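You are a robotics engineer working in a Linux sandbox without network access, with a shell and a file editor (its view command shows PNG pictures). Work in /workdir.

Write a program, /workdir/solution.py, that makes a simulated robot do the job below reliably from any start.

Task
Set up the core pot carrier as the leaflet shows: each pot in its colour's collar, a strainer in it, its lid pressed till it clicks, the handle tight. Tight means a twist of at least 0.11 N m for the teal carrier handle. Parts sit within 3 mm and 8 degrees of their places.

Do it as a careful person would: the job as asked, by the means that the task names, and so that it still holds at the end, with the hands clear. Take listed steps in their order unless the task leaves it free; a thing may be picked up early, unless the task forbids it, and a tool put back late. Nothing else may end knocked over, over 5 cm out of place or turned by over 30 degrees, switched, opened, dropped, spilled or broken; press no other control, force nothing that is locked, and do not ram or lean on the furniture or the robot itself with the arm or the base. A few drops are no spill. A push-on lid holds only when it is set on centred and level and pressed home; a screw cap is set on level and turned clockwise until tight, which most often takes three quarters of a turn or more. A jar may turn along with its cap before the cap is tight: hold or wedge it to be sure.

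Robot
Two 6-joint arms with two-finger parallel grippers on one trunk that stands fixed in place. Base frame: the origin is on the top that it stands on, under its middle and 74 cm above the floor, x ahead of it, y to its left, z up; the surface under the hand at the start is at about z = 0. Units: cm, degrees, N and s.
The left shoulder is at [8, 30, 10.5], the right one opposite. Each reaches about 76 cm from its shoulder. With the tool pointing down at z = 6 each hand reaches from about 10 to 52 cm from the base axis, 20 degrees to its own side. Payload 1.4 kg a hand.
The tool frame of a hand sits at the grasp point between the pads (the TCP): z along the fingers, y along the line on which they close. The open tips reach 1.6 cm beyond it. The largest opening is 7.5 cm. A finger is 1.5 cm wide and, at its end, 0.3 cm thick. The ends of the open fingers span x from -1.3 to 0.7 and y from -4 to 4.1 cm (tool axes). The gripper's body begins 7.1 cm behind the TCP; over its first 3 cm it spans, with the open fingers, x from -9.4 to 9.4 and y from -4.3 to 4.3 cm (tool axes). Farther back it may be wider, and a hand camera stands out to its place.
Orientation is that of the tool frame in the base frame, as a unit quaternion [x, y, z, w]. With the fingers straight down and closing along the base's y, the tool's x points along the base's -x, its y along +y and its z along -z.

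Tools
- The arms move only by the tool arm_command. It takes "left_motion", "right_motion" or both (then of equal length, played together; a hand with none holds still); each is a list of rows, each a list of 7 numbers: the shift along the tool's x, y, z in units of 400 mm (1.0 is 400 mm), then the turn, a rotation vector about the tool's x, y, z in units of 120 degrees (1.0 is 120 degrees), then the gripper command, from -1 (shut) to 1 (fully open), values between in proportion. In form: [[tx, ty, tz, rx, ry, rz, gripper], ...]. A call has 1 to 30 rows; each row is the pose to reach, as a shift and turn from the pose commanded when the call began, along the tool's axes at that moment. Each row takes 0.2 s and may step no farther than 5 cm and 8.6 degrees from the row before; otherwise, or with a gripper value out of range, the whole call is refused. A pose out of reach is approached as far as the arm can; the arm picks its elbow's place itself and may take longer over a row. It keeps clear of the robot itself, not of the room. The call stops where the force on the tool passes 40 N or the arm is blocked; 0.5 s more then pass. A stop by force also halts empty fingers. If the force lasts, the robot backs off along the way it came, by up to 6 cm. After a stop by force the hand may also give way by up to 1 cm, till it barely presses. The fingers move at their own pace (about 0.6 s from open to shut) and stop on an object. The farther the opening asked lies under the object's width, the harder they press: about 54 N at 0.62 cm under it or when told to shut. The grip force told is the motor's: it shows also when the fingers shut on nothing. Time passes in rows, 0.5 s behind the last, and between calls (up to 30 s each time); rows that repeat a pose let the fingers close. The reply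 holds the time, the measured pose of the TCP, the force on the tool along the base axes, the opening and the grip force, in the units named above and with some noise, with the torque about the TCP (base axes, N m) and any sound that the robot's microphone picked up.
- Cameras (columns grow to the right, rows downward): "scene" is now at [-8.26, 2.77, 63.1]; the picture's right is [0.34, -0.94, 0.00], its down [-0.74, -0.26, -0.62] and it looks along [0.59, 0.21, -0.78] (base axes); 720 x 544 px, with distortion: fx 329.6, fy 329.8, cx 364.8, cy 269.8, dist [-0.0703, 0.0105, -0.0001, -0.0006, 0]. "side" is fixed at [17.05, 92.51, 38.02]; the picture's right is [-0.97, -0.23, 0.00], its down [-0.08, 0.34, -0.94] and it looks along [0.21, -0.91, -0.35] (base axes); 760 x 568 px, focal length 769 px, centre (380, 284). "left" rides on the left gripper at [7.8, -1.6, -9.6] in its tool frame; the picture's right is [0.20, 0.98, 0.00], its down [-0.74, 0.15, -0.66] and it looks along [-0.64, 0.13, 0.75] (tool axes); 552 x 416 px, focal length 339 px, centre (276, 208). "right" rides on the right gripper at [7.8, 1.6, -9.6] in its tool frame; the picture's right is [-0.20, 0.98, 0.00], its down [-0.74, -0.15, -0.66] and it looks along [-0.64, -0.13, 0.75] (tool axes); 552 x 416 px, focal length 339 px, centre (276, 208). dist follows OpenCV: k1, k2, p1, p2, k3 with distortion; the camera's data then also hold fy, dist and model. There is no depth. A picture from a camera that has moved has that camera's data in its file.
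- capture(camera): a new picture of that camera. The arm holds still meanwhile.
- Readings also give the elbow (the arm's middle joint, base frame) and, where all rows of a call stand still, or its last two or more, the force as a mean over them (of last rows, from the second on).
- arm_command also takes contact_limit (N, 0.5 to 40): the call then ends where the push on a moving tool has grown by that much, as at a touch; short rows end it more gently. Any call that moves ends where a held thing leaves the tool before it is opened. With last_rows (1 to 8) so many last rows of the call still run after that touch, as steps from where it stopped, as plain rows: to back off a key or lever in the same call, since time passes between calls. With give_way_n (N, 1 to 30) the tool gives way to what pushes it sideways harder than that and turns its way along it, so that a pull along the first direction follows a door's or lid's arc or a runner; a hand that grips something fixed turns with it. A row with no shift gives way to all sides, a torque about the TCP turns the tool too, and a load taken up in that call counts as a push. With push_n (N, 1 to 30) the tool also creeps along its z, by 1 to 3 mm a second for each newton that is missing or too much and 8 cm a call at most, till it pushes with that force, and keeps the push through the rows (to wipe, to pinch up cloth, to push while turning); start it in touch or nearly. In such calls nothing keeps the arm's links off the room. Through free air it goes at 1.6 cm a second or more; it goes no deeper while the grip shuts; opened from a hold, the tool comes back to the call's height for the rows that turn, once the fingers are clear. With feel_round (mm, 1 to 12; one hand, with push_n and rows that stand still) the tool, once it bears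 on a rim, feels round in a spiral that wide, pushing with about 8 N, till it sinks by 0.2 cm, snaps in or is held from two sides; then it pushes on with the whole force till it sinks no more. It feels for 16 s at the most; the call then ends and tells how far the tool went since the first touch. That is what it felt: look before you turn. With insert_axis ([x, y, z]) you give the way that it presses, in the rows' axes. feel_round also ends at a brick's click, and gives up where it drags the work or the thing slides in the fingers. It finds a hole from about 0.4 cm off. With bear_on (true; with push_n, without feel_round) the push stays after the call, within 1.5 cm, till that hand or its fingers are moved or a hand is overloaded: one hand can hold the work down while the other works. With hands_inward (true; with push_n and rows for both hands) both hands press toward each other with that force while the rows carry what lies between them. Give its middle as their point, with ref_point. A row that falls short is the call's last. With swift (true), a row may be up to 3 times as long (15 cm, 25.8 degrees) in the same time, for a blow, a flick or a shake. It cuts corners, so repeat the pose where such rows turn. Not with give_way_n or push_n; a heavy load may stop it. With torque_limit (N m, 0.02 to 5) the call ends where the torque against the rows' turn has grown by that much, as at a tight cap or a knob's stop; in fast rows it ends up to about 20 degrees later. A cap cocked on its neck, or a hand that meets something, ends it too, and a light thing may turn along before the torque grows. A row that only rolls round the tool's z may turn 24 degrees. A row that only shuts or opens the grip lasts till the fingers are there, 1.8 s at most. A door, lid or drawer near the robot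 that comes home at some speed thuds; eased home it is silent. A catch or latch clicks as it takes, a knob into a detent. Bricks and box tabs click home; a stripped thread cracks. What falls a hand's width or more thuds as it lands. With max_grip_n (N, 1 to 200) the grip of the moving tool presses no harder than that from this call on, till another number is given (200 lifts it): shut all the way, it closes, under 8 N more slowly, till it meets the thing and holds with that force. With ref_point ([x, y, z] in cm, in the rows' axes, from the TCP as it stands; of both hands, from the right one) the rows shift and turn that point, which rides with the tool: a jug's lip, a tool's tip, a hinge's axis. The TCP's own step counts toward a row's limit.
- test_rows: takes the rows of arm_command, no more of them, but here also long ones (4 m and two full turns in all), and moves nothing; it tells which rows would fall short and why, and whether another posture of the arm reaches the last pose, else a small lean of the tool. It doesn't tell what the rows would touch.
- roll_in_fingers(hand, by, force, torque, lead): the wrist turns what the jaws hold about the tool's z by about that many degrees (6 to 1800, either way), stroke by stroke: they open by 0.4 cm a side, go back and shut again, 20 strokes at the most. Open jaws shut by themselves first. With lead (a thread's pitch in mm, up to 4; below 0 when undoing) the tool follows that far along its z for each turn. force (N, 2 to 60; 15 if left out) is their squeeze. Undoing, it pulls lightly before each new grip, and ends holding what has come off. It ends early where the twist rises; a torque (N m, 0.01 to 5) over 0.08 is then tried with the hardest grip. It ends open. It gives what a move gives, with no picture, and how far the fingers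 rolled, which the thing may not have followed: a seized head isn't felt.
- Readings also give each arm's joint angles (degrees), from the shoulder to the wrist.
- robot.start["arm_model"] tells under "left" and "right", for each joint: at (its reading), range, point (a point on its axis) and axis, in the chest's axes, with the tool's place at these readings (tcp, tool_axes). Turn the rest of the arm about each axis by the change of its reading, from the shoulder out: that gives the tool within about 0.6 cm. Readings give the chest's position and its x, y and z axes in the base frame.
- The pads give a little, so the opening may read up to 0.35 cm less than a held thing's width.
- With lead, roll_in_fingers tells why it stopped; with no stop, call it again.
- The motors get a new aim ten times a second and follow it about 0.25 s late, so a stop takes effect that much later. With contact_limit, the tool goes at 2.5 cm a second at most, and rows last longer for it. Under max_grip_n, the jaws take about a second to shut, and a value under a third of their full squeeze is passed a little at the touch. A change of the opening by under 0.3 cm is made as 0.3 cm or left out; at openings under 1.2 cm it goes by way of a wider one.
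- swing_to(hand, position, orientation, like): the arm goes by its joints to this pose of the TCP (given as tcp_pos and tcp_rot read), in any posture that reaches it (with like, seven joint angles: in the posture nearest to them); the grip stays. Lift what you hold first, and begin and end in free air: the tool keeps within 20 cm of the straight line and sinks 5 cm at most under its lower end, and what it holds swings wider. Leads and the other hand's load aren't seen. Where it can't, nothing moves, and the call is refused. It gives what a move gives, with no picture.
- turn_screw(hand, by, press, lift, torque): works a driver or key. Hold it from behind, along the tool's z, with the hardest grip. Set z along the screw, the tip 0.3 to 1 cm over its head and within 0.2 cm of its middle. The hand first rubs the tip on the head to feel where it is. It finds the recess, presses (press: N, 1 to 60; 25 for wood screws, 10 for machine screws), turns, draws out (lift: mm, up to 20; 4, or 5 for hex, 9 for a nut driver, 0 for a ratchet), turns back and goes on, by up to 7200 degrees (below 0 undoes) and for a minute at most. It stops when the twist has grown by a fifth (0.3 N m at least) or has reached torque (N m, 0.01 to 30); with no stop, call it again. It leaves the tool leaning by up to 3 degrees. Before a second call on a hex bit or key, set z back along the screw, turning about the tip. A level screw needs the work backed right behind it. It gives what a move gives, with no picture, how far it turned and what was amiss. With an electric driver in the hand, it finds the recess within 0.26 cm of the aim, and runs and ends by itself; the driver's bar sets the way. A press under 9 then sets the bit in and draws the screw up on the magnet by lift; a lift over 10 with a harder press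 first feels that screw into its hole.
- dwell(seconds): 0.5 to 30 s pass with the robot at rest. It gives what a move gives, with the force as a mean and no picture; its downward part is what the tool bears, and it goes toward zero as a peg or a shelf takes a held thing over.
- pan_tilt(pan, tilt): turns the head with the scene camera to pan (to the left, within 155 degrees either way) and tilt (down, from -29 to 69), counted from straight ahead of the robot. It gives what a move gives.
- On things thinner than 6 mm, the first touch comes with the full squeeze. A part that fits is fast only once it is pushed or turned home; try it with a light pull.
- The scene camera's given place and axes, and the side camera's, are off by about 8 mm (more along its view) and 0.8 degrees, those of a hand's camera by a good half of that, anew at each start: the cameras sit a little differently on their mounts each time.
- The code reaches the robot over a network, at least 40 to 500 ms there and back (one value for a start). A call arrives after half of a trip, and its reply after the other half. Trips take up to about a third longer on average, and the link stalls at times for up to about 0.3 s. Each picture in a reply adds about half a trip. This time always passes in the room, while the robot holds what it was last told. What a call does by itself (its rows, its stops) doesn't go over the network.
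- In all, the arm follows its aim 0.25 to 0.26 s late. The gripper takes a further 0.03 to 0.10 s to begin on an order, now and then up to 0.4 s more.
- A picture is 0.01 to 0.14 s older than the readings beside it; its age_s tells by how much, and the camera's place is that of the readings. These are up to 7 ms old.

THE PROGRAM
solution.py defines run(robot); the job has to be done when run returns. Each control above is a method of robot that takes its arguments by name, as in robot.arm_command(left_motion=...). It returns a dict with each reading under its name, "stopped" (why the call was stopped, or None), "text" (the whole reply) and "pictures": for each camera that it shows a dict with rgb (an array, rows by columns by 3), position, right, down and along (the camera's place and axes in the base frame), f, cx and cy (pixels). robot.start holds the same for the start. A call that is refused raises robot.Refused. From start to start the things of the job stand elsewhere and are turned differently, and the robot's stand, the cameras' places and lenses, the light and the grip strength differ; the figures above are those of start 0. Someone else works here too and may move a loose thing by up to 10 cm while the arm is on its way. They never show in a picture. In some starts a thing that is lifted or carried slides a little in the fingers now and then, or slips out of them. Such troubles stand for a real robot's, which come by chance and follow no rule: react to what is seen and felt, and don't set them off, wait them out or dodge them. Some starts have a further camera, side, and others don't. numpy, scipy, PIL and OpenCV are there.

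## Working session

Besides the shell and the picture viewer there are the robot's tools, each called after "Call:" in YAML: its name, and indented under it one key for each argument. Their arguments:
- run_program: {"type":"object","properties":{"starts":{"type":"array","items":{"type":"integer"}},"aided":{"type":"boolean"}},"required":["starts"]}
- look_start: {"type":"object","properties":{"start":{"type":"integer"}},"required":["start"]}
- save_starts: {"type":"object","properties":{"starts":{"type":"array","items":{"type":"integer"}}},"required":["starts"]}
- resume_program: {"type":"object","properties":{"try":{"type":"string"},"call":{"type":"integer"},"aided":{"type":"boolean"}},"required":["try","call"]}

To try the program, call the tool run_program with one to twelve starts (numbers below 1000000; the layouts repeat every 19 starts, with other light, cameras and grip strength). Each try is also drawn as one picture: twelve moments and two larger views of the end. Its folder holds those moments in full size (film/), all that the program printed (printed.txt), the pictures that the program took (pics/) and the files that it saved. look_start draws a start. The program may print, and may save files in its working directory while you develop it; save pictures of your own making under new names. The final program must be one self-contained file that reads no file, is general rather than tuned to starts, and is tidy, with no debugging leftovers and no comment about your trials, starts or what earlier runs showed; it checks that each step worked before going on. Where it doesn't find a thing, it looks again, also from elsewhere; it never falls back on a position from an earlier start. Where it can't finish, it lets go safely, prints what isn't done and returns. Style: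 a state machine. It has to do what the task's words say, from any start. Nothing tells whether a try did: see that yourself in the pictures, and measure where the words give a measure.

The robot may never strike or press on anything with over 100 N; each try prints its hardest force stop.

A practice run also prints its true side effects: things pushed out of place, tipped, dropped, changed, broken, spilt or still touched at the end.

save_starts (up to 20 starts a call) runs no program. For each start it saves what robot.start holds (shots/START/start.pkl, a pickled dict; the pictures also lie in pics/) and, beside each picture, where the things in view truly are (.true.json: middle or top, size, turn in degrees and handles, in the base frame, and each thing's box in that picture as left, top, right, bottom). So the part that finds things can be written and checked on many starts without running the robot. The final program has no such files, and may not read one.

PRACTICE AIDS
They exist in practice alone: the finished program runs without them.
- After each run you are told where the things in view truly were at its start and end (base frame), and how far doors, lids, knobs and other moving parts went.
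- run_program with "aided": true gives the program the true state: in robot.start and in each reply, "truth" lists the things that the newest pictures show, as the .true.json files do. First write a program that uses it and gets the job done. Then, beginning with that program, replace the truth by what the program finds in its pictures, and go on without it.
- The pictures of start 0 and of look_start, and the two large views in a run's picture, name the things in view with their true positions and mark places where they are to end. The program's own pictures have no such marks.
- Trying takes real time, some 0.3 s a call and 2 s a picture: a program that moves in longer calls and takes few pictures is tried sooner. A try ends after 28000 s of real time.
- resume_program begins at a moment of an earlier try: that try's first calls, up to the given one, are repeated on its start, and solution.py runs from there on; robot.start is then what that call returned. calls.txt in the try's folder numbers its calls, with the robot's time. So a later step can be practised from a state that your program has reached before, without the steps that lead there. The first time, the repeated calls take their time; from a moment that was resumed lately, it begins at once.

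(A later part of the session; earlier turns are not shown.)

```bash
cd /workdir && cat dev/lib.py dev/exp_head.py dev/t4.py dev/t5.py; cat tmp/layouts.txt
```

```text
import glob as _g
for _f in sorted(_g.glob('/workdir/src/[a-y]_*.py')): exec(compile(open(_f).read(),_f,'exec'))
import pickle, json, time
from base import show
np.set_printoptions(precision=3,suppress=True,linewidth=170)
def campose(p):
    u,s,vt=np.linalg.svd(np.array([p['right'],p['down'],p['along']],float).T); return Pose(u@vt,p['position'])
def toolpose(rd,side): return Pose(Rotation.from_quat(rd[side+'_tcp_rot']).as_matrix(),rd[side+'_tcp_pos'])
def drawfit(view,rgb,items,s=1,screens=()):
    return show(rgb,[visible_edges(view,d,p,screens)[1] for d,p in items],None,s)
def sheet(ims,f,cols=3):
    ims=list(ims)
    while len(ims)%cols: ims.append(ims[0]*0)
    cv2.imwrite(f,np.vstack([np.hstack(ims[i:i+cols]) for i in range(0,len(ims),cols)]))
import numpy as np, pickle, time
from scipy.spatial.transform import Rotation as Rot, Slerp
LOG=[]
OUT=open('notes.txt','w')
def say(*a): print(*a,file=OUT,flush=True)
def down(yaw,lean=0):
    return Rot.from_euler('z',yaw,degrees=True)*Rot.from_euler('y',180-lean,degrees=True)
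class Arm:
    def __init__(s, robot, side):
        s.r=robot; s.side=side; s.rd=robot.start; s.base=np.array([6,30 if side=='left' else -30,0.])
        s.p=np.array(robot.start[side+'_tcp_pos'],float); s.R=Rot.from_quat(robot.start[side+'_tcp_rot']); s.g=1.0
    def az(s,p): return np.degrees(np.arctan2(p[1]-s.base[1],p[0]-s.base[0]))
    def pol(s,az,r,z): return s.base+[r*np.cos(np.radians(az)),r*np.sin(np.radians(az)),z]
    def go(s,p,R=None,g=None,step=4.0,hold=1,arc=False,**kw):
        R=s.R if R is None else R; g=s.g if g is None else g; p=np.array(p,float)
        rv=(s.R.inv()*R).as_rotvec()
        a0,a1=s.az(s.p),s.az(p); r0,r1=np.linalg.norm((s.p-s.base)[:2]),np.linalg.norm((p-s.base)[:2])
        dist=np.linalg.norm(p-s.p) if not arc else np.linalg.norm([max(r0,r1)*np.radians(a1-a0),r1-r0,p[2]-s.p[2]])
        n=int(max(1,np.ceil(dist/step),np.ceil(np.degrees(np.linalg.norm(rv))/8)))
        rows=[]
        for k in list(range(1,n+1))+[n]*hold:
            u=k/n; q=s.pol(a0+u*(a1-a0),r0+u*(r1-r0),s.p[2]+u*(p[2]-s.p[2])) if arc else s.p+u*(p-s.p)
            rows.append(list(s.R.inv().apply(q-s.p)/40)+list(np.degrees(rv)*u/120)+[g])
        t=time.time()
        rd=s.r.arm_command(**{s.side+'_motion':rows},**kw)
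        s.p=p; s.R=R; s.g=g; s.rd=rd
        say(s.side,'go',np.round(p,2),'err',np.round(rd[s.side+'_tcp_pos']-p,2),np.round(np.degrees((Rot.from_quat(rd[s.side+'_tcp_rot'])*R.inv()).as_rotvec()),1),rd[s.side+'_ft_force'],rd['stopped'],rd['time_s'],round(time.time()-t,2))
        LOG.append(('go',s.side,s.p.copy(),s.R.as_quat(),rd))
        return rd
    def cap(s,cam=None,tag=''):
        rd=s.r.capture(camera=cam or s.side); LOG.append(('cap',s.side,tag,s.rd,rd)); return rd
from lib import *
from scipy.optimize import least_squares
out=pickle.load(open('../tmp/cal.pkl','rb'))
def torques(ch,a):
    j=ch.joints(a); R,p=ch.forward(a); out=heading(a[0]); ax=np.cross(UP,out); x6=about(2,a[0])@about(1,a[3])[:,0]
    hand=p+R@[-4.4,0,-9]; 
    ms=[(0.8,(j[0]+j[1])/2,0),(0.6,j[1],0),(0.6,(j[1]+j[2])/2,1),(0.4,j[2],1),(0.7,j[3],2),(0.65,hand,3)]
    def tq(o,axis,k): return sum(m*np.cross(x-o,-UP)@axis for m,x,l in ms if l>=k)*0.098
    return np.array([tq(j[0],ax,0),tq(j[1],ax,1),tq(j[2],ax,2),tq(j[3],x6,3)])
for s,(am,chest,true,rows) in out.items():
    side=rows[0]['side']; rows=[r for r in rows if r['side']==side and r['sup']>0.7]
    ch=Chain(am[side],np.array(chest))
    M=[r['tool'].inverse()@r['cam'] for r in rows]; mount=Pose(Rotation.from_matrix([m.R for m in M]).mean().as_matrix(),np.mean([m.p for m in M],0))
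    for r in rows:
        T=r['cam']@mount.inverse(); r['a']=ch.inverse(T.R,T.p); r['tq']=torques(ch,r['a'])
    print('==',s,side,len(rows),mount.p,np.std([m.p for m in M],0),mount.R[:,2])
    def model(x,r):
        d=x[:6].copy(); d[1:5]+=x[6:10]*r['tq']; d[1:4]=np.cumsum(d[1:4])
        cam=Pose(*ch.forward(r['a']+d))@mount.moved(x[10:16])
        disc=upright(true.p+[x[16],x[17],0],bearing(true.R[:,0])+x[18])
        rel=r['cam'].inverse()@r['fit']; rel=Pose(rel.R,rel.p*(1+x[19]))
        return (cam@rel).step_from(disc)
    for name,sg,sc in (('off',1e-4,1e-6),('off+sag',1.0,1e-6),('+scale',1.0,0.03)):
        pri=np.r_[[3]*6,[sg]*4,[.3]*3,[.006]*3,.03,.03,.3,sc]
        def res(x): return np.concatenate([model(x,r)/np.r_[[.03]*3,[.002]*3] for r in rows]+[x/pri])
        z=least_squares(res,np.zeros(20)); E=np.array([model(z.x,r) for r in rows]); E[:,3:]=np.degrees(E[:,3:])
        print(name,'rms',E.std(0),'off',z.x[:6].round(1),'sag',z.x[6:10].round(2),'mnt',z.x[10:13].round(2),np.degrees(z.x[13:16]).round(1),'sc %.3f'%z.x[19])
    if s in (1,6):
        for r,e in list(zip(rows,E))[:19]: print('   ',r['a'].round(0),e.round(2))
from lib import *
from scipy.optimize import least_squares
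class Tips:
    stuff,weight,through='tray',1.0,True
    def __init__(s,outline,w): s.o=np.array(outline,float); s.w=w
    def edges(s,eye):
        P=[];T=[];O=[]
        for sg in (1,-1):
            o=(s.o+[0,s.w/2,0])*[1,sg,1]
            for k,(n,out) in enumerate(((10,(0,sg,0)),(10,(0,sg,0)),(4,(1,0,1)),(5,(0,-sg,0)),(10,(0,-sg,0)),(10,(0,-sg,0)))):
                u=(np.arange(n)+0.5)/n if k!=2 else np.linspace(0.3,0.7,n)
                P.append(o[k]+u[:,None]*(o[k+1]-o[k])); T.append(np.tile(unit(o[k+1]-o[k]),(n,1))); O.append(np.tile(out,(n,1)))
        P=np.vstack(P); return P,np.vstack(T),np.vstack(O).astype(float),np.zeros(len(P),bool)
def outline(g): return [(g[0],g[1],-1.5),(g[2],g[3],0.0),(g[4],g[5],1.6),(g[4],0,1.6),(g[6],0,1.6),(g[7],g[9],0.0),(g[8],g[10],-1.5)]
g=np.array([0.7,1.5,0.65,0.75,0.55,0.25,-0.6,-2.0,-3.7,0,0]); g0=g.copy()
data=[]
for i in range(19):
    d=pickle.load(open(f'../shots/{i}/start.pkl','rb'))
    for side in('left','right'):
        p=d['pictures'][side]; mount=toolpose(d,side).inverse()@campose(p)
        data.append([View(p,mount,Balance()),d[side+'_gripper_width'],upright([0,0,0]),p,i,side])
for side in('left','right'):
    M=[d[0].pose for d in data if d[5]==side]; print(np.mean([m.p for m in M],0),np.std([m.p for m in M],0),Rotation.from_matrix([m.R for m in M]).mean().as_matrix().T.ravel())
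I=upright([0,0,0]); dbt=spread(0.3,0.3)
for it in range(5):
    obs=[]
    for d in data:
        v,w=d[:2]; sh=[Tips(outline(g),w)]
        f=fit_outline(v,sh,I,dbt,reaches=(20,12,7,4,3,2) if it<3 else (3,2),start=None if it<3 else d[2]); d[2]=f.pose
        pts,px,nn,cr,stf,wt=visible_edges(v,sh,f.pose,()); off,sure=search_edges(v,px,nn,cr,stf,3)
        obs.append((px+off[:,None]*nn,nn,sure,f.support))
    def res(z):
        out=[(z[:11]-g0)/0.5]
        for k,(d,o) in enumerate(zip(data,obs)):
            x=z[11+6*k:17+6*k]; P=Tips(outline(z[:11]),d[1]).edges(None)[0]
            out+=[np.sum((d[0].project(I.moved(x)(P))-o[0])*o[1],1)*o[2]*(o[3]>0.5), x/np.r_[[.3]*3,[.005]*3]*0.5]
        return np.concatenate(out)
    z=np.r_[g,np.concatenate([d[2].step_from(I) for d in data])]
    from scipy.sparse import lil_matrix
    n=len(res(z)); S=lil_matrix((n,len(z))); S[:,:11]=1; per=(n-11)//len(data)
    for k in range(len(data)): S[11+per*k:11+per*(k+1),11+6*k:17+6*k]=1
    r=least_squares(res,z,loss='soft_l1',f_scale=0.5,jac_sparsity=S,x_scale='jac',max_nfev=30); g=r.x[:11]
    X=r.x[11:].reshape(-1,6); print(g,np.median(abs(r.fun)),X.mean(0),X.std(0))
    for d,x in zip(data,X): d[2]=I.moved(x)
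print(np.round([o[3] for o in obs],2)); print(X[:4],X[12],X[27],X[17])
ims=[show(d[3]['rgb'],[visible_edges(d[0],[Tips(outline(g),d[1])],d[2],())[1]],None,2,0.6,(120,110,440,270)) for d in data[2:8]]
sheet(ims,'../tmp/a.png',2)
--- 0 4
   blue core pot [37.8, -4.2, 1.9] [3.2, 3.2, 3.0] -90.0 0 [0.4, 3.4] 
   carrier disc [36.9, 13.8, 1.1] [16.4, 16.4, 2.2] 153.0 0 [0.0, 2.2] 
   green core pot [37.8, -17.8, 1.9] [3.2, 3.2, 3.0] -90.0 0 [0.4, 3.4] 
   orange core pot [37.8, 45.8, 1.9] [3.2, 3.2, 3.0] -90.0 0 [0.4, 3.4] 
   pale blue pot lid [31.1, -11.0, 1.3] [3.8, 3.8, 1.8] -90.0 0 [0.4, 2.2] 
   pale blue pot lid [31.1, 32.2, 1.3] [3.8, 3.8, 1.8] -90.0 0 [0.4, 2.2] 
   pale blue pot lid [31.1, 45.8, 1.3] [3.8, 3.8, 1.8] -90.0 0 [0.4, 2.2] 
   purple core pot [37.8, 39.0, 1.9] [3.2, 3.2, 3.0] -90.0 0 [0.4, 3.4] 
   red core pot [37.8, -11.0, 1.9] [3.2, 3.2, 3.0] -90.0 0 [0.4, 3.4] 
   white core strainer [44.5, -17.8, 2.2] [2.6, 2.6, 3.5] -90.0 0 [0.4, 3.9] 
   white core strainer [44.5, -11.0, 2.2] [2.6, 2.6, 3.5] -90.0 0 [0.4, 3.9] 
   white core strainer [44.5, -4.2, 2.2] [2.6, 2.6, 3.5] -90.0 0 [0.4, 3.9] 
   white core strainer [44.5, 32.2, 2.2] [2.6, 2.6, 3.5] -90.0 0 [0.4, 3.9] 
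   white core strainer [44.5, 39.0, 2.2] [2.6, 2.6, 3.5] -90.0 0 [0.4, 3.9] 
   white core strainer [44.5, 45.8, 2.2] [2.6, 2.6, 3.5] -90.0 0 [0.4, 3.9] 
   yellow core pot [37.8, 32.2, 1.9] [3.2, 3.2, 3.0] -90.0 0 [0.4, 3.4] 
--- 1 4
   blue core pot [37.8, -34.2, 1.9] [3.2, 3.2, 3.0] -90.0 0 [0.4, 3.4] 
   carrier disc [30.6, -17.3, 1.1] [16.4, 16.4, 2.2] -90.0 0 [0.0, 2.2] 
   green core pot [37.8, -47.8, 1.9] [3.2, 3.2, 3.0] -90.0 0 [0.4, 3.4] 
   orange core pot [37.7, 16.4, 1.9] [3.2, 3.2, 3.0] -84.0 0 [0.4, 3.4] 
   pale blue pot lid [31.1, -41.0, 1.3] [3.8, 3.8, 1.8] -90.0 0 [0.4, 2.2] 
   pale blue pot lid [31.1, 15.7, 1.3] [3.8, 3.8, 1.8] -84.0 0 [0.4, 2.2] 
   pale blue pot lid [32.6, 2.2, 1.3] [3.8, 3.8, 1.8] -84.0 0 [0.4, 2.2] 
   purple core pot [38.5, 9.7, 1.9] [3.2, 3.2, 3.0] -84.0 0 [0.4, 3.4] 
   red core pot [37.8, -41.0, 1.9] [3.2, 3.2, 3.0] -90.0 0 [0.4, 3.4] 
   white core strainer [44.4, 17.2, 2.2] [2.6, 2.6, 3.5] -84.0 0 [0.4, 3.9] 
   white core strainer [44.5, -47.8, 2.2] [2.6, 2.6, 3.5] -90.0 0 [0.4, 3.9] 
   white core strainer [44.5, -41.0, 2.2] [2.6, 2.6, 3.5] -90.0 0 [0.4, 3.9] 
   white core strainer [44.5, -34.2, 2.2] [2.6, 2.6, 3.5] -90.0 0 [0.4, 3.9] 
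   white core strainer [45.1, 10.4, 2.2] [2.6, 2.6, 3.5] -84.0 0 [0.4, 3.9] 
   white core strainer [45.9, 3.6, 2.2] [2.6, 2.6, 3.5] -84.0 0 [0.4, 3.9] 
   yellow core pot [39.2, 2.9, 1.9] [3.2, 3.2, 3.0] -84.0 0 [0.4, 3.4] 
--- 2 4
   blue core pot [50.9, -18.7, 1.9] [3.2, 3.2, 3.0] -45.0 0 [0.4, 3.4] 
   carrier disc [33.1, -7.2, 1.1] [16.4, 16.4, 2.2] 42.0 0 [0.0, 2.2] 
   green core pot [60.5, -28.3, 1.9] [3.2, 3.2, 3.0] -45.0 0 [0.4, 3.4] 
   orange core pot [17.1, 18.4, 1.9] [3.2, 3.2, 3.0] -45.0 0 [0.4, 3.4] 
   pale blue pot lid [12.3, 13.7, 1.3] [3.8, 3.8, 1.8] -45.0 0 [0.4, 2.2] 
   pale blue pot lid [22.0, 4.1, 1.3] [3.8, 3.8, 1.8] -45.0 0 [0.4, 2.2] 
   pale blue pot lid [51.0, -28.2, 1.3] [3.8, 3.8, 1.8] -45.0 0 [0.4, 2.2] 
   purple core pot [21.9, 13.6, 1.9] [3.2, 3.2, 3.0] -45.0 0 [0.4, 3.4] 
   red core pot [55.7, -23.5, 1.9] [3.2, 3.2, 3.0] -45.0 0 [0.4, 3.4] 
   white core strainer [21.8, 23.2, 2.2] [2.6, 2.6, 3.5] -45.0 0 [0.4, 3.9] 
   white core strainer [26.6, 18.3, 2.2] [2.6, 2.6, 3.5] -45.0 0 [0.4, 3.9] 
   white core strainer [31.4, 13.5, 2.2] [2.6, 2.6, 3.5] -45.0 0 [0.4, 3.9] 
   white core strainer [55.6, -13.9, 2.2] [2.6, 2.6, 3.5] -45.0 0 [0.4, 3.9] 
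   white core strainer [60.5, -18.7, 2.2] [2.6, 2.6, 3.5] -45.0 0 [0.4, 3.9] 
   white core strainer [65.3, -23.5, 2.2] [2.6, 2.6, 3.5] -45.0 0 [0.4, 3.9] 
   yellow core pot [26.7, 8.8, 1.9] [3.2, 3.2, 3.0] -45.0 0 [0.4, 3.4] 
--- 3 4
   blue core pot [37.8, -34.2, 1.9] [3.2, 3.2, 3.0] -90.0 0 [0.4, 3.4] 
   carrier disc [30.4, -16.5, 1.1] [16.4, 16.4, 2.2] 25.0 0 [0.0, 2.2] 
   green core pot [37.8, -47.8, 1.9] [3.2, 3.2, 3.0] -90.0 0 [0.4, 3.4] 
   orange core pot [36.4, 15.7, 1.9] [3.2, 3.2, 3.0] -86.0 0 [0.4, 3.4] 
   pale blue pot lid [29.7, 15.2, 1.3] [3.8, 3.8, 1.8] -86.0 0 [0.4, 2.2] 
   pale blue pot lid [30.8, 1.6, 1.3] [3.8, 3.8, 1.8] -86.0 0 [0.4, 2.2] 
   pale blue pot lid [31.1, -41.0, 1.3] [3.8, 3.8, 1.8] -90.0 0 [0.4, 2.2] 
   purple core pot [36.9, 8.9, 1.9] [3.2, 3.2, 3.0] -86.0 0 [0.4, 3.4] 
   red core pot [37.8, -41.0, 1.9] [3.2, 3.2, 3.0] -90.0 0 [0.4, 3.4] 
   white core strainer [43.1, 16.2, 2.2] [2.6, 2.6, 3.5] -86.0 0 [0.4, 3.9] 
   white core strainer [43.6, 9.4, 2.2] [2.6, 2.6, 3.5] -86.0 0 [0.4, 3.9] 
   white core strainer [44.1, 2.7, 2.2] [2.6, 2.6, 3.5] -86.0 0 [0.4, 3.9] 
   white core strainer [44.5, -47.8, 2.2] [2.6, 2.6, 3.5] -90.0 0 [0.4, 3.9] 
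   white core strainer [44.5, -41.0, 2.2] [2.6, 2.6, 3.5] -90.0 0 [0.4, 3.9] 
   white core strainer [44.5, -34.2, 2.2] [2.6, 2.6, 3.5] -90.0 0 [0.4, 3.9] 
   yellow core pot [37.5, 2.1, 1.9] [3.2, 3.2, 3.0] -86.0 0 [0.4, 3.4] 
--- 4 4
   blue core pot [32.8, -39.2, 1.9] [3.2, 3.2, 3.0] -90.0 0 [0.4, 3.4] 
   carrier disc [27.3, -19.8, 1.1] [16.4, 16.4, 2.2] -73.0 0 [0.0, 2.2] 
   green core pot [32.8, -52.8, 1.9] [3.2, 3.2, 3.0] -90.0 0 [0.4, 3.4] 
   orange core pot [32.8, 10.6, 1.9] [3.2, 3.2, 3.0] -93.0 0 [0.4, 3.4] 
   pale blue pot lid [25.4, -2.7, 1.3] [3.8, 3.8, 1.8] -93.0 0 [0.4, 2.2] 
   pale blue pot lid [26.1, -46.0, 1.3] [3.8, 3.8, 1.8] -90.0 0 [0.4, 2.2] 
   pale blue pot lid [26.1, 10.9, 1.3] [3.8, 3.8, 1.8] -93.0 0 [0.4, 2.2] 
   purple core pot [32.4, 3.8, 1.9] [3.2, 3.2, 3.0] -93.0 0 [0.4, 3.4] 
   red core pot [32.8, -46.0, 1.9] [3.2, 3.2, 3.0] -90.0 0 [0.4, 3.4] 
   white core strainer [38.8, -3.4, 2.2] [2.6, 2.6, 3.5] -93.0 0 [0.4, 3.9] 
   white core strainer [39.1, 3.4, 2.2] [2.6, 2.6, 3.5] -93.0 0 [0.4, 3.9] 
   white core strainer [39.5, -52.8, 2.2] [2.6, 2.6, 3.5] -90.0 0 [0.4, 3.9] 
   white core strainer [39.5, -46.0, 2.2] [2.6, 2.6, 3.5] -90.0 0 [0.4, 3.9] 
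   white core strainer [39.5, -39.2, 2.2] [2.6, 2.6, 3.5] -90.0 0 [0.4, 3.9] 
   white core strainer [39.5, 10.2, 2.2] [2.6, 2.6, 3.5] -93.0 0 [0.4, 3.9] 
   yellow core pot [32.1, -3.0, 1.9] [3.2, 3.2, 3.0] -93.0 0 [0.4, 3.4] 
--- 5 4
   blue core pot [37.8, -34.2, 1.9] [3.2, 3.2, 3.0] -90.0 0 [0.4, 3.4] 
   carrier disc [28.7, -19.6, 1.1] [16.4, 16.4, 2.2] 176.0 0 [0.0, 2.2] 
   green core pot [37.8, -47.8, 1.9] [3.2, 3.2, 3.0] -90.0 0 [0.4, 3.4] 
   orange core pot [37.0, 14.7, 1.9] [3.2, 3.2, 3.0] -81.0 0 [0.4, 3.4] 
   pale blue pot lid [30.4, 13.7, 1.3] [3.8, 3.8, 1.8] -81.0 0 [0.4, 2.2] 
   pale blue pot lid [31.1, -41.0, 1.3] [3.8, 3.8, 1.8] -90.0 0 [0.4, 2.2] 
   pale blue pot lid [32.4, 0.3, 1.3] [3.8, 3.8, 1.8] -81.0 0 [0.4, 2.2] 
   purple core pot [38.0, 8.0, 1.9] [3.2, 3.2, 3.0] -81.0 0 [0.4, 3.4] 
   red core pot [37.8, -41.0, 1.9] [3.2, 3.2, 3.0] -90.0 0 [0.4, 3.4] 
   white core strainer [43.6, 15.7, 2.2] [2.6, 2.6, 3.5] -81.0 0 [0.4, 3.9] 
   white core strainer [44.5, -47.8, 2.2] [2.6, 2.6, 3.5] -90.0 0 [0.4, 3.9] 
   white core strainer [44.5, -41.0, 2.2] [2.6, 2.6, 3.5] -90.0 0 [0.4, 3.9] 
   white core strainer [44.5, -34.2, 2.2] [2.6, 2.6, 3.5] -90.0 0 [0.4, 3.9] 
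   white core strainer [44.6, 9.0, 2.2] [2.6, 2.6, 3.5] -81.0 0 [0.4, 3.9] 
   white core strainer [45.7, 2.3, 2.2] [2.6, 2.6, 3.5] -81.0 0 [0.4, 3.9] 
   yellow core pot [39.1, 1.3, 1.9] [3.2, 3.2, 3.0] -81.0 0 [0.4, 3.4] 
--- 6 4
   blue core pot [37.8, -4.2, 1.9] [3.2, 3.2, 3.0] -90.0 0 [0.4, 3.4] 
   carrier disc [38.5, 13.7, 1.1] [16.4, 16.4, 2.2] 131.0 0 [0.0, 2.2] 
< truncated lines 227-233 >
   white core strainer [44.5, -17.8, 2.2] [2.6, 2.6, 3.5] -90.0 0 [0.4, 3.9] 
   white core strainer [44.5, -11.0, 2.2] [2.6, 2.6, 3.5] -90.0 0 [0.4, 3.9] 
   white core strainer [44.5, -4.2, 2.2] [2.6, 2.6, 3.5] -90.0 0 [0.4, 3.9] 
   white core strainer [45.0, 46.7, 2.2] [2.6, 2.6, 3.5] -85.0 0 [0.4, 3.9] 
   white core strainer [45.6, 39.9, 2.2] [2.6, 2.6, 3.5] -85.0 0 [0.4, 3.9] 
   white core strainer [46.2, 33.1, 2.2] [2.6, 2.6, 3.5] -85.0 0 [0.4, 3.9] 
   yellow core pot [39.5, 32.5, 1.9] [3.2, 3.2, 3.0] -85.0 0 [0.4, 3.4] 
--- 7 4
   blue core pot [37.8, -34.2, 1.9] [3.2, 3.2, 3.0] -90.0 0 [0.4, 3.4] 
   carrier disc [31.4, -17.9, 1.1] [16.4, 16.4, 2.2] -90.0 0 [0.0, 2.2] 
   green core pot [37.8, -47.8, 1.9] [3.2, 3.2, 3.0] -90.0 0 [0.4, 3.4] 
   orange core pot [37.1, 14.8, 1.9] [3.2, 3.2, 3.0] -91.0 0 [0.4, 3.4] 
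   pale blue pot lid [30.2, 1.3, 1.3] [3.8, 3.8, 1.8] -91.0 0 [0.4, 2.2] 
   pale blue pot lid [30.4, 14.9, 1.3] [3.8, 3.8, 1.8] -91.0 0 [0.4, 2.2] 
   pale blue pot lid [31.1, -41.0, 1.3] [3.8, 3.8, 1.8] -90.0 0 [0.4, 2.2] 
   purple core pot [37.0, 8.0, 1.9] [3.2, 3.2, 3.0] -91.0 0 [0.4, 3.4] 
   red core pot [37.8, -41.0, 1.9] [3.2, 3.2, 3.0] -90.0 0 [0.4, 3.4] 
   white core strainer [43.6, 1.1, 2.2] [2.6, 2.6, 3.5] -91.0 0 [0.4, 3.9] 
   white core strainer [43.7, 7.9, 2.2] [2.6, 2.6, 3.5] -91.0 0 [0.4, 3.9] 
   white core strainer [43.8, 14.7, 2.2] [2.6, 2.6, 3.5] -91.0 0 [0.4, 3.9] 
   white core strainer [44.5, -47.8, 2.2] [2.6, 2.6, 3.5] -90.0 0 [0.4, 3.9] 
   white core strainer [44.5, -41.0, 2.2] [2.6, 2.6, 3.5] -90.0 0 [0.4, 3.9] 
   white core strainer [44.5, -34.2, 2.2] [2.6, 2.6, 3.5] -90.0 0 [0.4, 3.9] 
   yellow core pot [36.9, 1.2, 1.9] [3.2, 3.2, 3.0] -91.0 0 [0.4, 3.4] 
--- 8 4
   blue core pot [32.8, -39.2, 1.9] [3.2, 3.2, 3.0] -90.0 0 [0.4, 3.4] 
   carrier disc [21.1, -23.9, 1.1] [16.4, 16.4, 2.2] 89.0 0 [0.0, 2.2] 
   green core pot [32.8, -52.8, 1.9] [3.2, 3.2, 3.0] -90.0 0 [0.4, 3.4] 
   orange core pot [33.1, 10.3, 1.9] [3.2, 3.2, 3.0] -82.0 0 [0.4, 3.4] 
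   pale blue pot lid [26.1, -46.0, 1.3] [3.8, 3.8, 1.8] -90.0 0 [0.4, 2.2] 
   pale blue pot lid [26.5, 9.3, 1.3] [3.8, 3.8, 1.8] -82.0 0 [0.4, 2.2] 
   pale blue pot lid [28.4, -4.1, 1.3] [3.8, 3.8, 1.8] -82.0 0 [0.4, 2.2] 
   purple core pot [34.1, 3.6, 1.9] [3.2, 3.2, 3.0] -82.0 0 [0.4, 3.4] 
   red core pot [32.8, -46.0, 1.9] [3.2, 3.2, 3.0] -90.0 0 [0.4, 3.4] 
   white core strainer [39.5, -52.8, 2.2] [2.6, 2.6, 3.5] -90.0 0 [0.4, 3.9] 
   white core strainer [39.5, -46.0, 2.2] [2.6, 2.6, 3.5] -90.0 0 [0.4, 3.9] 
   white core strainer [39.5, -39.2, 2.2] [2.6, 2.6, 3.5] -90.0 0 [0.4, 3.9] 
   white core strainer [39.8, 11.2, 2.2] [2.6, 2.6, 3.5] -82.0 0 [0.4, 3.9] 
   white core strainer [40.7, 4.5, 2.2] [2.6, 2.6, 3.5] -82.0 0 [0.4, 3.9] 
   white core strainer [41.7, -2.2, 2.2] [2.6, 2.6, 3.5] -82.0 0 [0.4, 3.9] 
   yellow core pot [35.1, -3.2, 1.9] [3.2, 3.2, 3.0] -82.0 0 [0.4, 3.4] 
--- 9 4
   blue core pot [33.7, -38.6, 1.9] [3.2, 3.2, 3.0] -93.0 0 [0.4, 3.4] 
   carrier disc [27.7, -19.6, 1.1] [16.4, 16.4, 2.2] 110.0 0 [0.0, 2.2] 
   orange core pot [32.8, 10.8, 1.9] [3.2, 3.2, 3.0] -90.0 0 [0.4, 3.4] 
   pale blue pot lid [26.1, -2.8, 1.3] [3.8, 3.8, 1.8] -90.0 0 [0.4, 2.2] 
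   pale blue pot lid [26.1, 10.8, 1.3] [3.8, 3.8, 1.8] -90.0 0 [0.4, 2.2] 
   pale blue pot lid [26.2, -51.8, 1.3] [3.8, 3.8, 1.8] -93.0 0 [0.4, 2.2] 
   pale blue pot lid [26.6, -45.0, 1.3] [3.8, 3.8, 1.8] -93.0 0 [0.4, 2.2] 
   purple core pot [32.8, 4.0, 1.9] [3.2, 3.2, 3.0] -90.0 0 [0.4, 3.4] 
   red core pot [33.3, -45.4, 1.9] [3.2, 3.2, 3.0] -93.0 0 [0.4, 3.4] 
   white core strainer [39.5, -2.8, 2.2] [2.6, 2.6, 3.5] -90.0 0 [0.4, 3.9] 
   white core strainer [39.5, 4.0, 2.2] [2.6, 2.6, 3.5] -90.0 0 [0.4, 3.9] 
   white core strainer [39.5, 10.8, 2.2] [2.6, 2.6, 3.5] -90.0 0 [0.4, 3.9] 
   white core strainer [39.6, -52.6, 2.2] [2.6, 2.6, 3.5] -93.0 0 [0.4, 3.9] 
   white core strainer [40.0, -45.8, 2.2] [2.6, 2.6, 3.5] -93.0 0 [0.4, 3.9] 
   white core strainer [40.4, -39.0, 2.2] [2.6, 2.6, 3.5] -93.0 0 [0.4, 3.9] 
   yellow core pot [32.8, -2.8, 1.9] [3.2, 3.2, 3.0] -90.0 0 [0.4, 3.4] 
--- 10 4
   blue core pot [27.8, -39.2, 1.9] [3.2, 3.2, 3.0] -90.0 0 [0.4, 3.4] 
   carrier disc [29.3, -22.0, 1.1] [16.4, 16.4, 2.2] -73.0 0 [0.0, 2.2] 
   green core pot [27.8, -52.8, 1.9] [3.2, 3.2, 3.0] -90.0 0 [0.4, 3.4] 
   orange core pot [25.9, 9.3, 1.9] [3.2, 3.2, 3.0] -84.0 0 [0.4, 3.4] 
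   pale blue pot lid [19.2, 8.6, 1.3] [3.8, 3.8, 1.8] -84.0 0 [0.4, 2.2] 
   pale blue pot lid [20.6, -4.9, 1.3] [3.8, 3.8, 1.8] -84.0 0 [0.4, 2.2] 
   pale blue pot lid [21.1, -46.0, 1.3] [3.8, 3.8, 1.8] -90.0 0 [0.4, 2.2] 
   purple core pot [26.6, 2.5, 1.9] [3.2, 3.2, 3.0] -84.0 0 [0.4, 3.4] 
   red core pot [27.8, -46.0, 1.9] [3.2, 3.2, 3.0] -90.0 0 [0.4, 3.4] 
   white core strainer [32.5, 10.0, 2.2] [2.6, 2.6, 3.5] -84.0 0 [0.4, 3.9] 
   white core strainer [33.2, 3.2, 2.2] [2.6, 2.6, 3.5] -84.0 0 [0.4, 3.9] 
   white core strainer [33.9, -3.5, 2.2] [2.6, 2.6, 3.5] -84.0 0 [0.4, 3.9] 
   white core strainer [34.5, -52.8, 2.2] [2.6, 2.6, 3.5] -90.0 0 [0.4, 3.9] 
   white core strainer [34.5, -46.0, 2.2] [2.6, 2.6, 3.5] -90.0 0 [0.4, 3.9] 
   white core strainer [34.5, -39.2, 2.2] [2.6, 2.6, 3.5] -90.0 0 [0.4, 3.9] 
   yellow core pot [27.3, -4.2, 1.9] [3.2, 3.2, 3.0] -84.0 0 [0.4, 3.4] 
--- 11 4
   blue core pot [37.8, -34.2, 1.9] [3.2, 3.2, 3.0] -90.0 0 [0.4, 3.4] 
   carrier disc [34.1, -15.8, 1.1] [16.4, 16.4, 2.2] 62.0 0 [0.0, 2.2] 
   green core pot [37.8, -47.8, 1.9] [3.2, 3.2, 3.0] -90.0 0 [0.4, 3.4] 
   orange core pot [37.8, 15.0, 1.9] [3.2, 3.2, 3.0] -91.0 0 [0.4, 3.4] 
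   pale blue pot lid [30.8, 1.5, 1.3] [3.8, 3.8, 1.8] -91.0 0 [0.4, 2.2] 
   pale blue pot lid [31.1, -41.0, 1.3] [3.8, 3.8, 1.8] -90.0 0 [0.4, 2.2] 
   pale blue pot lid [31.1, 15.1, 1.3] [3.8, 3.8, 1.8] -91.0 0 [0.4, 2.2] 
   purple core pot [37.6, 8.2, 1.9] [3.2, 3.2, 3.0] -91.0 0 [0.4, 3.4] 
   red core pot [37.8, -41.0, 1.9] [3.2, 3.2, 3.0] -90.0 0 [0.4, 3.4] 
   white core strainer [44.2, 1.3, 2.2] [2.6, 2.6, 3.5] -91.0 0 [0.4, 3.9] 
   white core strainer [44.3, 8.1, 2.2] [2.6, 2.6, 3.5] -91.0 0 [0.4, 3.9] 
   white core strainer [44.5, -47.8, 2.2] [2.6, 2.6, 3.5] -90.0 0 [0.4, 3.9] 
   white core strainer [44.5, -41.0, 2.2] [2.6, 2.6, 3.5] -90.0 0 [0.4, 3.9] 
   white core strainer [44.5, -34.2, 2.2] [2.6, 2.6, 3.5] -90.0 0 [0.4, 3.9] 
   white core strainer [44.5, 14.9, 2.2] [2.6, 2.6, 3.5] -91.0 0 [0.4, 3.9] 
   yellow core pot [37.5, 1.4, 1.9] [3.2, 3.2, 3.0] -91.0 0 [0.4, 3.4] 
--- 12 4
   blue core pot [37.8, -34.2, 1.9] [3.2, 3.2, 3.0] -90.0 0 [0.4, 3.4] 
   carrier disc [36.2, -15.7, 1.1] [16.4, 16.4, 2.2] 135.0 0 [0.0, 2.2] 
   green core pot [37.8, -47.8, 1.9] [3.2, 3.2, 3.0] -90.0 0 [0.4, 3.4] 
   orange core pot [37.8, 15.8, 1.9] [3.2, 3.2, 3.0] -90.0 0 [0.4, 3.4] 
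   pale blue pot lid [31.1, -41.0, 1.3] [3.8, 3.8, 1.8] -90.0 0 [0.4, 2.2] 
   pale blue pot lid [31.1, 2.2, 1.3] [3.8, 3.8, 1.8] -90.0 0 [0.4, 2.2] 
   pale blue pot lid [31.1, 15.8, 1.3] [3.8, 3.8, 1.8] -90.0 0 [0.4, 2.2] 
   purple core pot [37.8, 9.0, 1.9] [3.2, 3.2, 3.0] -90.0 0 [0.4, 3.4] 
   red core pot [37.8, -41.0, 1.9] [3.2, 3.2, 3.0] -90.0 0 [0.4, 3.4] 
   white core strainer [44.5, -47.8, 2.2] [2.6, 2.6, 3.5] -90.0 0 [0.4, 3.9] 
   white core strainer [44.5, -41.0, 2.2] [2.6, 2.6, 3.5] -90.0 0 [0.4, 3.9] 
   white core strainer [44.5, -34.2, 2.2] [2.6, 2.6, 3.5] -90.0 0 [0.4, 3.9] 
   white core strainer [44.5, 2.2, 2.2] [2.6, 2.6, 3.5] -90.0 0 [0.4, 3.9] 
   white core strainer [44.5, 9.0, 2.2] [2.6, 2.6, 3.5] -90.0 0 [0.4, 3.9] 
   white core strainer [44.5, 15.8, 2.2] [2.6, 2.6, 3.5] -90.0 0 [0.4, 3.9] 
   yellow core pot [37.8, 2.2, 1.9] [3.2, 3.2, 3.0] -90.0 0 [0.4, 3.4] 
--- 13 4
   blue core pot [50.9, -18.7, 1.9] [3.2, 3.2, 3.0] -45.0 0 [0.4, 3.4] 
   carrier disc [39.4, -5.4, 1.1] [16.4, 16.4, 2.2] -39.0 0 [0.0, 2.2] 
   green core pot [60.5, -28.3, 1.9] [3.2, 3.2, 3.0] -45.0 0 [0.4, 3.4] 
   orange core pot [17.4, 15.8, 1.9] [3.2, 3.2, 3.0] -42.0 0 [0.4, 3.4] 
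   pale blue pot lid [13.0, 10.8, 1.3] [3.8, 3.8, 1.8] -42.0 0 [0.4, 2.2] 
   pale blue pot lid [23.1, 1.8, 1.3] [3.8, 3.8, 1.8] -42.0 0 [0.4, 2.2] 
   pale blue pot lid [51.0, -28.2, 1.3] [3.8, 3.8, 1.8] -45.0 0 [0.4, 2.2] 
   purple core pot [22.5, 11.3, 1.9] [3.2, 3.2, 3.0] -42.0 0 [0.4, 3.4] 
   red core pot [55.7, -23.5, 1.9] [3.2, 3.2, 3.0] -45.0 0 [0.4, 3.4] 
   white core strainer [21.9, 20.8, 2.2] [2.6, 2.6, 3.5] -42.0 0 [0.4, 3.9] 
   white core strainer [27.0, 16.3, 2.2] [2.6, 2.6, 3.5] -42.0 0 [0.4, 3.9] 
   white core strainer [32.0, 11.8, 2.2] [2.6, 2.6, 3.5] -42.0 0 [0.4, 3.9] 
   white core strainer [55.6, -13.9, 2.2] [2.6, 2.6, 3.5] -45.0 0 [0.4, 3.9] 
   white core strainer [60.5, -18.7, 2.2] [2.6, 2.6, 3.5] -45.0 0 [0.4, 3.9] 
   white core strainer [65.3, -23.5, 2.2] [2.6, 2.6, 3.5] -45.0 0 [0.4, 3.9] 
   yellow core pot [27.6, 6.8, 1.9] [3.2, 3.2, 3.0] -42.0 0 [0.4, 3.4] 
--- 14 4
   blue core pot [37.8, -34.2, 1.9] [3.2, 3.2, 3.0] -90.0 0 [0.4, 3.4] 
   carrier disc [30.4, -16.4, 1.1] [16.4, 16.4, 2.2] -91.0 0 [0.0, 2.2] 
   green core pot [37.8, -47.8, 1.9] [3.2, 3.2, 3.0] -90.0 0 [0.4, 3.4] 
   orange core pot [36.3, 16.1, 1.9] [3.2, 3.2, 3.0] -85.0 0 [0.4, 3.4] 
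   pale blue pot lid [29.6, 15.5, 1.3] [3.8, 3.8, 1.8] -85.0 0 [0.4, 2.2] 
   pale blue pot lid [30.8, 2.0, 1.3] [3.8, 3.8, 1.8] -85.0 0 [0.4, 2.2] 
   pale blue pot lid [31.1, -41.0, 1.3] [3.8, 3.8, 1.8] -90.0 0 [0.4, 2.2] 
   purple core pot [36.9, 9.3, 1.9] [3.2, 3.2, 3.0] -85.0 0 [0.4, 3.4] 
   red core pot [37.8, -41.0, 1.9] [3.2, 3.2, 3.0] -90.0 0 [0.4, 3.4] 
   white core strainer [43.0, 16.7, 2.2] [2.6, 2.6, 3.5] -85.0 0 [0.4, 3.9] 
   white core strainer [43.5, 9.9, 2.2] [2.6, 2.6, 3.5] -85.0 0 [0.4, 3.9] 
   white core strainer [44.1, 3.1, 2.2] [2.6, 2.6, 3.5] -85.0 0 [0.4, 3.9] 
   white core strainer [44.5, -47.8, 2.2] [2.6, 2.6, 3.5] -90.0 0 [0.4, 3.9] 
   white core strainer [44.5, -41.0, 2.2] [2.6, 2.6, 3.5] -90.0 0 [0.4, 3.9] 
   white core strainer [44.5, -34.2, 2.2] [2.6, 2.6, 3.5] -90.0 0 [0.4, 3.9] 
   yellow core pot [37.4, 2.5, 1.9] [3.2, 3.2, 3.0] -85.0 0 [0.4, 3.4] 
--- 15 4
   blue core pot [37.8, -4.2, 1.9] [3.2, 3.2, 3.0] -90.0 0 [0.4, 3.4] 
   carrier disc [39.6, 14.9, 1.1] [16.4, 16.4, 2.2] -54.0 0 [0.0, 2.2] 
   green core pot [37.8, -17.8, 1.9] [3.2, 3.2, 3.0] -90.0 0 [0.4, 3.4] 
   orange core pot [37.8, 45.8, 1.9] [3.2, 3.2, 3.0] -90.0 0 [0.4, 3.4] 
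   pale blue pot lid [31.1, -11.0, 1.3] [3.8, 3.8, 1.8] -90.0 0 [0.4, 2.2] 
   pale blue pot lid [31.1, 32.2, 1.3] [3.8, 3.8, 1.8] -90.0 0 [0.4, 2.2] 
   pale blue pot lid [31.1, 45.8, 1.3] [3.8, 3.8, 1.8] -90.0 0 [0.4, 2.2] 
   purple core pot [37.8, 39.0, 1.9] [3.2, 3.2, 3.0] -90.0 0 [0.4, 3.4] 
   red core pot [37.8, -11.0, 1.9] [3.2, 3.2, 3.0] -90.0 0 [0.4, 3.4] 
   white core strainer [44.5, -17.8, 2.2] [2.6, 2.6, 3.5] -90.0 0 [0.4, 3.9] 
   white core strainer [44.5, -11.0, 2.2] [2.6, 2.6, 3.5] -90.0 0 [0.4, 3.9] 
   white core strainer [44.5, -4.2, 2.2] [2.6, 2.6, 3.5] -90.0 0 [0.4, 3.9] 
   white core strainer [44.5, 32.2, 2.2] [2.6, 2.6, 3.5] -90.0 0 [0.4, 3.9] 
   white core strainer [44.5, 39.0, 2.2] [2.6, 2.6, 3.5] -90.0 0 [0.4, 3.9] 
   white core strainer [44.5, 45.8, 2.2] [2.6, 2.6, 3.5] -90.0 0 [0.4, 3.9] 
   yellow core pot [37.8, 32.2, 1.9] [3.2, 3.2, 3.0] -90.0 0 [0.4, 3.4] 
--- 16 4
   blue core pot [32.8, -34.2, 1.9] [3.2, 3.2, 3.0] -90.0 0 [0.4, 3.4] 
   carrier disc [30.0, -16.3, 1.1] [16.4, 16.4, 2.2] 104.0 0 [0.0, 2.2] 
   green core pot [32.8, -47.8, 1.9] [3.2, 3.2, 3.0] -90.0 0 [0.4, 3.4] 
   orange core pot [34.0, 14.2, 1.9] [3.2, 3.2, 3.0] -88.0 0 [0.4, 3.4] 
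   pale blue pot lid [26.1, -41.0, 1.3] [3.8, 3.8, 1.8] -90.0 0 [0.4, 2.2] 
   pale blue pot lid [27.3, 14.0, 1.3] [3.8, 3.8, 1.8] -88.0 0 [0.4, 2.2] 
   pale blue pot lid [27.7, 0.5, 1.3] [3.8, 3.8, 1.8] -88.0 0 [0.4, 2.2] 
   purple core pot [34.2, 7.4, 1.9] [3.2, 3.2, 3.0] -88.0 0 [0.4, 3.4] 
   red core pot [32.8, -41.0, 1.9] [3.2, 3.2, 3.0] -90.0 0 [0.4, 3.4] 
   white core strainer [39.5, -47.8, 2.2] [2.6, 2.6, 3.5] -90.0 0 [0.4, 3.9] 
   white core strainer [39.5, -41.0, 2.2] [2.6, 2.6, 3.5] -90.0 0 [0.4, 3.9] 
   white core strainer [39.5, -34.2, 2.2] [2.6, 2.6, 3.5] -90.0 0 [0.4, 3.9] 
   white core strainer [40.7, 14.4, 2.2] [2.6, 2.6, 3.5] -88.0 0 [0.4, 3.9] 
   white core strainer [40.9, 7.6, 2.2] [2.6, 2.6, 3.5] -88.0 0 [0.4, 3.9] 
   white core strainer [41.1, 0.8, 2.2] [2.6, 2.6, 3.5] -88.0 0 [0.4, 3.9] 
   yellow core pot [34.4, 0.6, 1.9] [3.2, 3.2, 3.0] -88.0 0 [0.4, 3.4] 
--- 17 4
   blue core pot [50.9, -18.7, 1.9] [3.2, 3.2, 3.0] -45.0 0 [0.4, 3.4] 
   carrier disc [38.0, -5.7, 1.1] [16.4, 16.4, 2.2] 169.0 0 [0.0, 2.2] 
   green core pot [60.5, -28.3, 1.9] [3.2, 3.2, 3.0] -45.0 0 [0.4, 3.4] 
   orange core pot [16.3, 16.7, 1.9] [3.2, 3.2, 3.0] -44.0 0 [0.4, 3.4] 
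   pale blue pot lid [11.7, 11.8, 1.3] [3.8, 3.8, 1.8] -44.0 0 [0.4, 2.2] 
   pale blue pot lid [21.5, 2.4, 1.3] [3.8, 3.8, 1.8] -44.0 0 [0.4, 2.2] 
   pale blue pot lid [51.0, -28.2, 1.3] [3.8, 3.8, 1.8] -45.0 0 [0.4, 2.2] 
   purple core pot [21.2, 12.0, 1.9] [3.2, 3.2, 3.0] -44.0 0 [0.4, 3.4] 
   red core pot [55.7, -23.5, 1.9] [3.2, 3.2, 3.0] -45.0 0 [0.4, 3.4] 
   white core strainer [21.0, 21.5, 2.2] [2.6, 2.6, 3.5] -44.0 0 [0.4, 3.9] 
   white core strainer [25.9, 16.8, 2.2] [2.6, 2.6, 3.5] -44.0 0 [0.4, 3.9] 
   white core strainer [30.8, 12.1, 2.2] [2.6, 2.6, 3.5] -44.0 0 [0.4, 3.9] 
   white core strainer [55.6, -13.9, 2.2] [2.6, 2.6, 3.5] -45.0 0 [0.4, 3.9] 
   white core strainer [60.5, -18.7, 2.2] [2.6, 2.6, 3.5] -45.0 0 [0.4, 3.9] 
   white core strainer [65.3, -23.5, 2.2] [2.6, 2.6, 3.5] -45.0 0 [0.4, 3.9] 
   yellow core pot [26.1, 7.3, 1.9] [3.2, 3.2, 3.0] -44.0 0 [0.4, 3.4] 
--- 18 4
   blue core pot [37.8, -39.2, 1.9] [3.2, 3.2, 3.0] -90.0 0 [0.4, 3.4] 
   carrier disc [29.8, -23.4, 1.1] [16.4, 16.4, 2.2] -78.0 0 [0.0, 2.2] 
   green core pot [37.8, -52.8, 1.9] [3.2, 3.2, 3.0] -90.0 0 [0.4, 3.4] 
   orange core pot [35.1, 8.9, 1.9] [3.2, 3.2, 3.0] -78.0 0 [0.4, 3.4] 
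   pale blue pot lid [28.6, 7.5, 1.3] [3.8, 3.8, 1.8] -78.0 0 [0.4, 2.2] 
   pale blue pot lid [31.1, -46.0, 1.3] [3.8, 3.8, 1.8] -90.0 0 [0.4, 2.2] 
   pale blue pot lid [31.4, -5.8, 1.3] [3.8, 3.8, 1.8] -78.0 0 [0.4, 2.2] 
   purple core pot [36.5, 2.3, 1.9] [3.2, 3.2, 3.0] -78.0 0 [0.4, 3.4] 
   red core pot [37.8, -46.0, 1.9] [3.2, 3.2, 3.0] -90.0 0 [0.4, 3.4] 
   white core strainer [41.7, 10.3, 2.2] [2.6, 2.6, 3.5] -78.0 0 [0.4, 3.9] 
   white core strainer [43.1, 3.6, 2.2] [2.6, 2.6, 3.5] -78.0 0 [0.4, 3.9] 
   white core strainer [44.5, -52.8, 2.2] [2.6, 2.6, 3.5] -90.0 0 [0.4, 3.9] 
   white core strainer [44.5, -46.0, 2.2] [2.6, 2.6, 3.5] -90.0 0 [0.4, 3.9] 
   white core strainer [44.5, -39.2, 2.2] [2.6, 2.6, 3.5] -90.0 0 [0.4, 3.9] 
   white core strainer [44.5, -3.0, 2.2] [2.6, 2.6, 3.5] -78.0 0 [0.4, 3.9] 
   yellow core pot [37.9, -4.4, 1.9] [3.2, 3.2, 3.0] -78.0 0 [0.4, 3.4] 
```

View /workdir/start0/pics/000_scene.png

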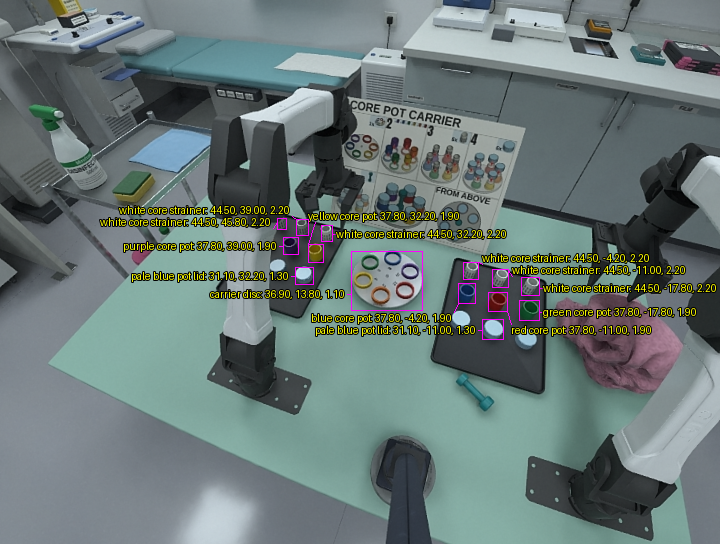

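View /workdir/start0/pics/000_side.png

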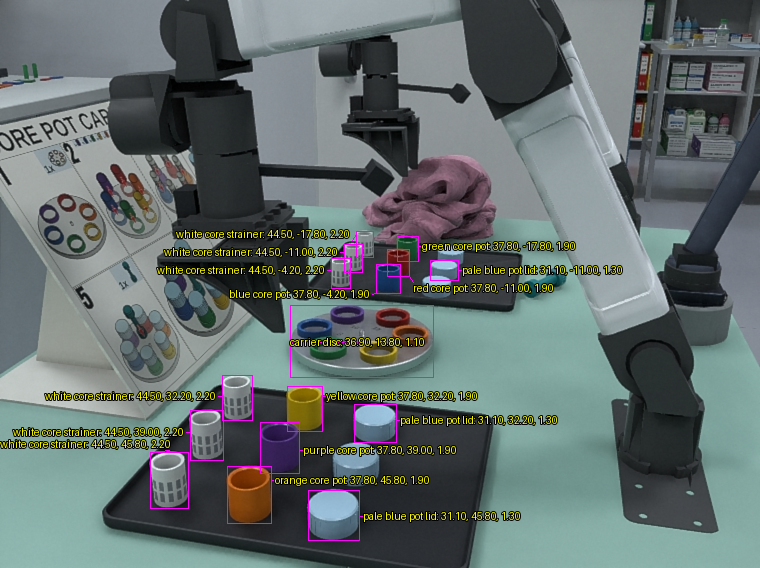

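```bash
cd /workdir && cat dev/base.py; ls runs/*; cat runs/005_start0/notes.txt | head -30
```

```text
import numpy as np, cv2, pickle, json
from scipy.spatial.transform import Rotation as Rot
from scipy.optimize import least_squares
from scipy.ndimage import map_coordinates
np.set_printoptions(precision=3,suppress=True,linewidth=170)
def camRT(p):
    R=np.array([p['right'],p['down'],p['along']],float).T
    u,s,vt=np.linalg.svd(R); return u@vt, np.array(p['position'],float)
def proj(p,R,t,X):
    c=(np.asarray(X)-t)@R
    x=c[...,0]/c[...,2]; y=c[...,1]/c[...,2]
    if 'dist' in p:
        k1,k2,p1,p2,k3=p['dist']; r2=x*x+y*y; s=1+r2*(k1+r2*(k2+r2*k3))
        x,y=x*s+2*p1*x*y+p2*(r2+2*x*x), y*s+p1*(r2+2*y*y)+2*p2*x*y
    return np.stack([p['f']*x+p['cx'],p.get('fy',p['f'])*y+p['cy']],-1)
def circ(c,r,z,n=48,a0=0):
    a=a0+np.arange(n)*2*np.pi/n
    return np.stack([c[0]+r*np.cos(a),c[1]+r*np.sin(a),np.full(n,z)],1)
def show(rgb,pts,f,s=2,g=0.75,crop=None):
    im=(255*(rgb[...,::-1]/255.)**g).astype(np.uint8)
    im=cv2.resize(im,None,fx=s,fy=s,interpolation=cv2.INTER_CUBIC)
    cols=[(0,0,255),(0,255,0),(255,0,0),(0,255,255),(255,0,255),(255,255,0)]
    for k,P in enumerate(pts):
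        for u,v in np.asarray(P).reshape(-1,2):
            if abs(u)<5000 and abs(v)<5000: cv2.circle(im,(int(round((u+.5)*s-.5)),int(round((v+.5)*s-.5))),1,cols[k%6],-1)
    if crop: im=im[crop[1]*s:crop[3]*s,crop[0]*s:crop[2]*s]
    if f: cv2.imwrite(f,im)
    return im
runs/002_start15:
pics

runs/003_start0:
calls.txt
film
film.png
log.pkl
pics
printed.txt
solution.py

runs/004_start1:
calls.txt
film
film.png
log.pkl
pics
printed.txt
solution.py

runs/004_start13:
calls.txt
film
film.png
log.pkl
pics
printed.txt
solution.py

runs/004_start6:
calls.txt
film
film.png
log.pkl
pics
printed.txt
solution.py

runs/004_start8:
calls.txt
film
film.png
log.pkl
pics
printed.txt
solution.py

runs/005_start0:
calls.txt
film
film.png
log.pkl
notes.txt
pics
printed.txt
solution.py
tests.pkl
right go [ 34. -30.  18.] err [0.11 0.26 0.05] [0.1 0.6 0.1] [1.5, 0.7, 0.9] None 1.5 22.04
left go [36. 30. 18.] err [-0.03 -0.02  0.1 ] [-0.2 -0.2 -0. ] [0.4, -0.8, 1.2] None 25.1 1.02
left go [25. 60. 17.] err [0.   0.27 0.07] [0.6 0.2 0.1] [-0.6, -2.4, -2.6] None 28.0 2.23
left go [25. 60. 17.] err [0.01 0.27 0.08] [ 0.6  0.2 -0. ] [-0.2, -1.5, -0.2] None 30.7 1.5
left go [25. 60. 17.] err [ 0.08 -0.02  0.03] [-0.1 -0.2 -0.1] [-1.7, -3.7, -2.3] None 34.8 2.6
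left go [25. 60. 17.] err [ 0.1  -0.05  0.09] [-0.2 -0.2 -0.3] [0.3, -1.9, -1.3] None 36.9 1.24
```

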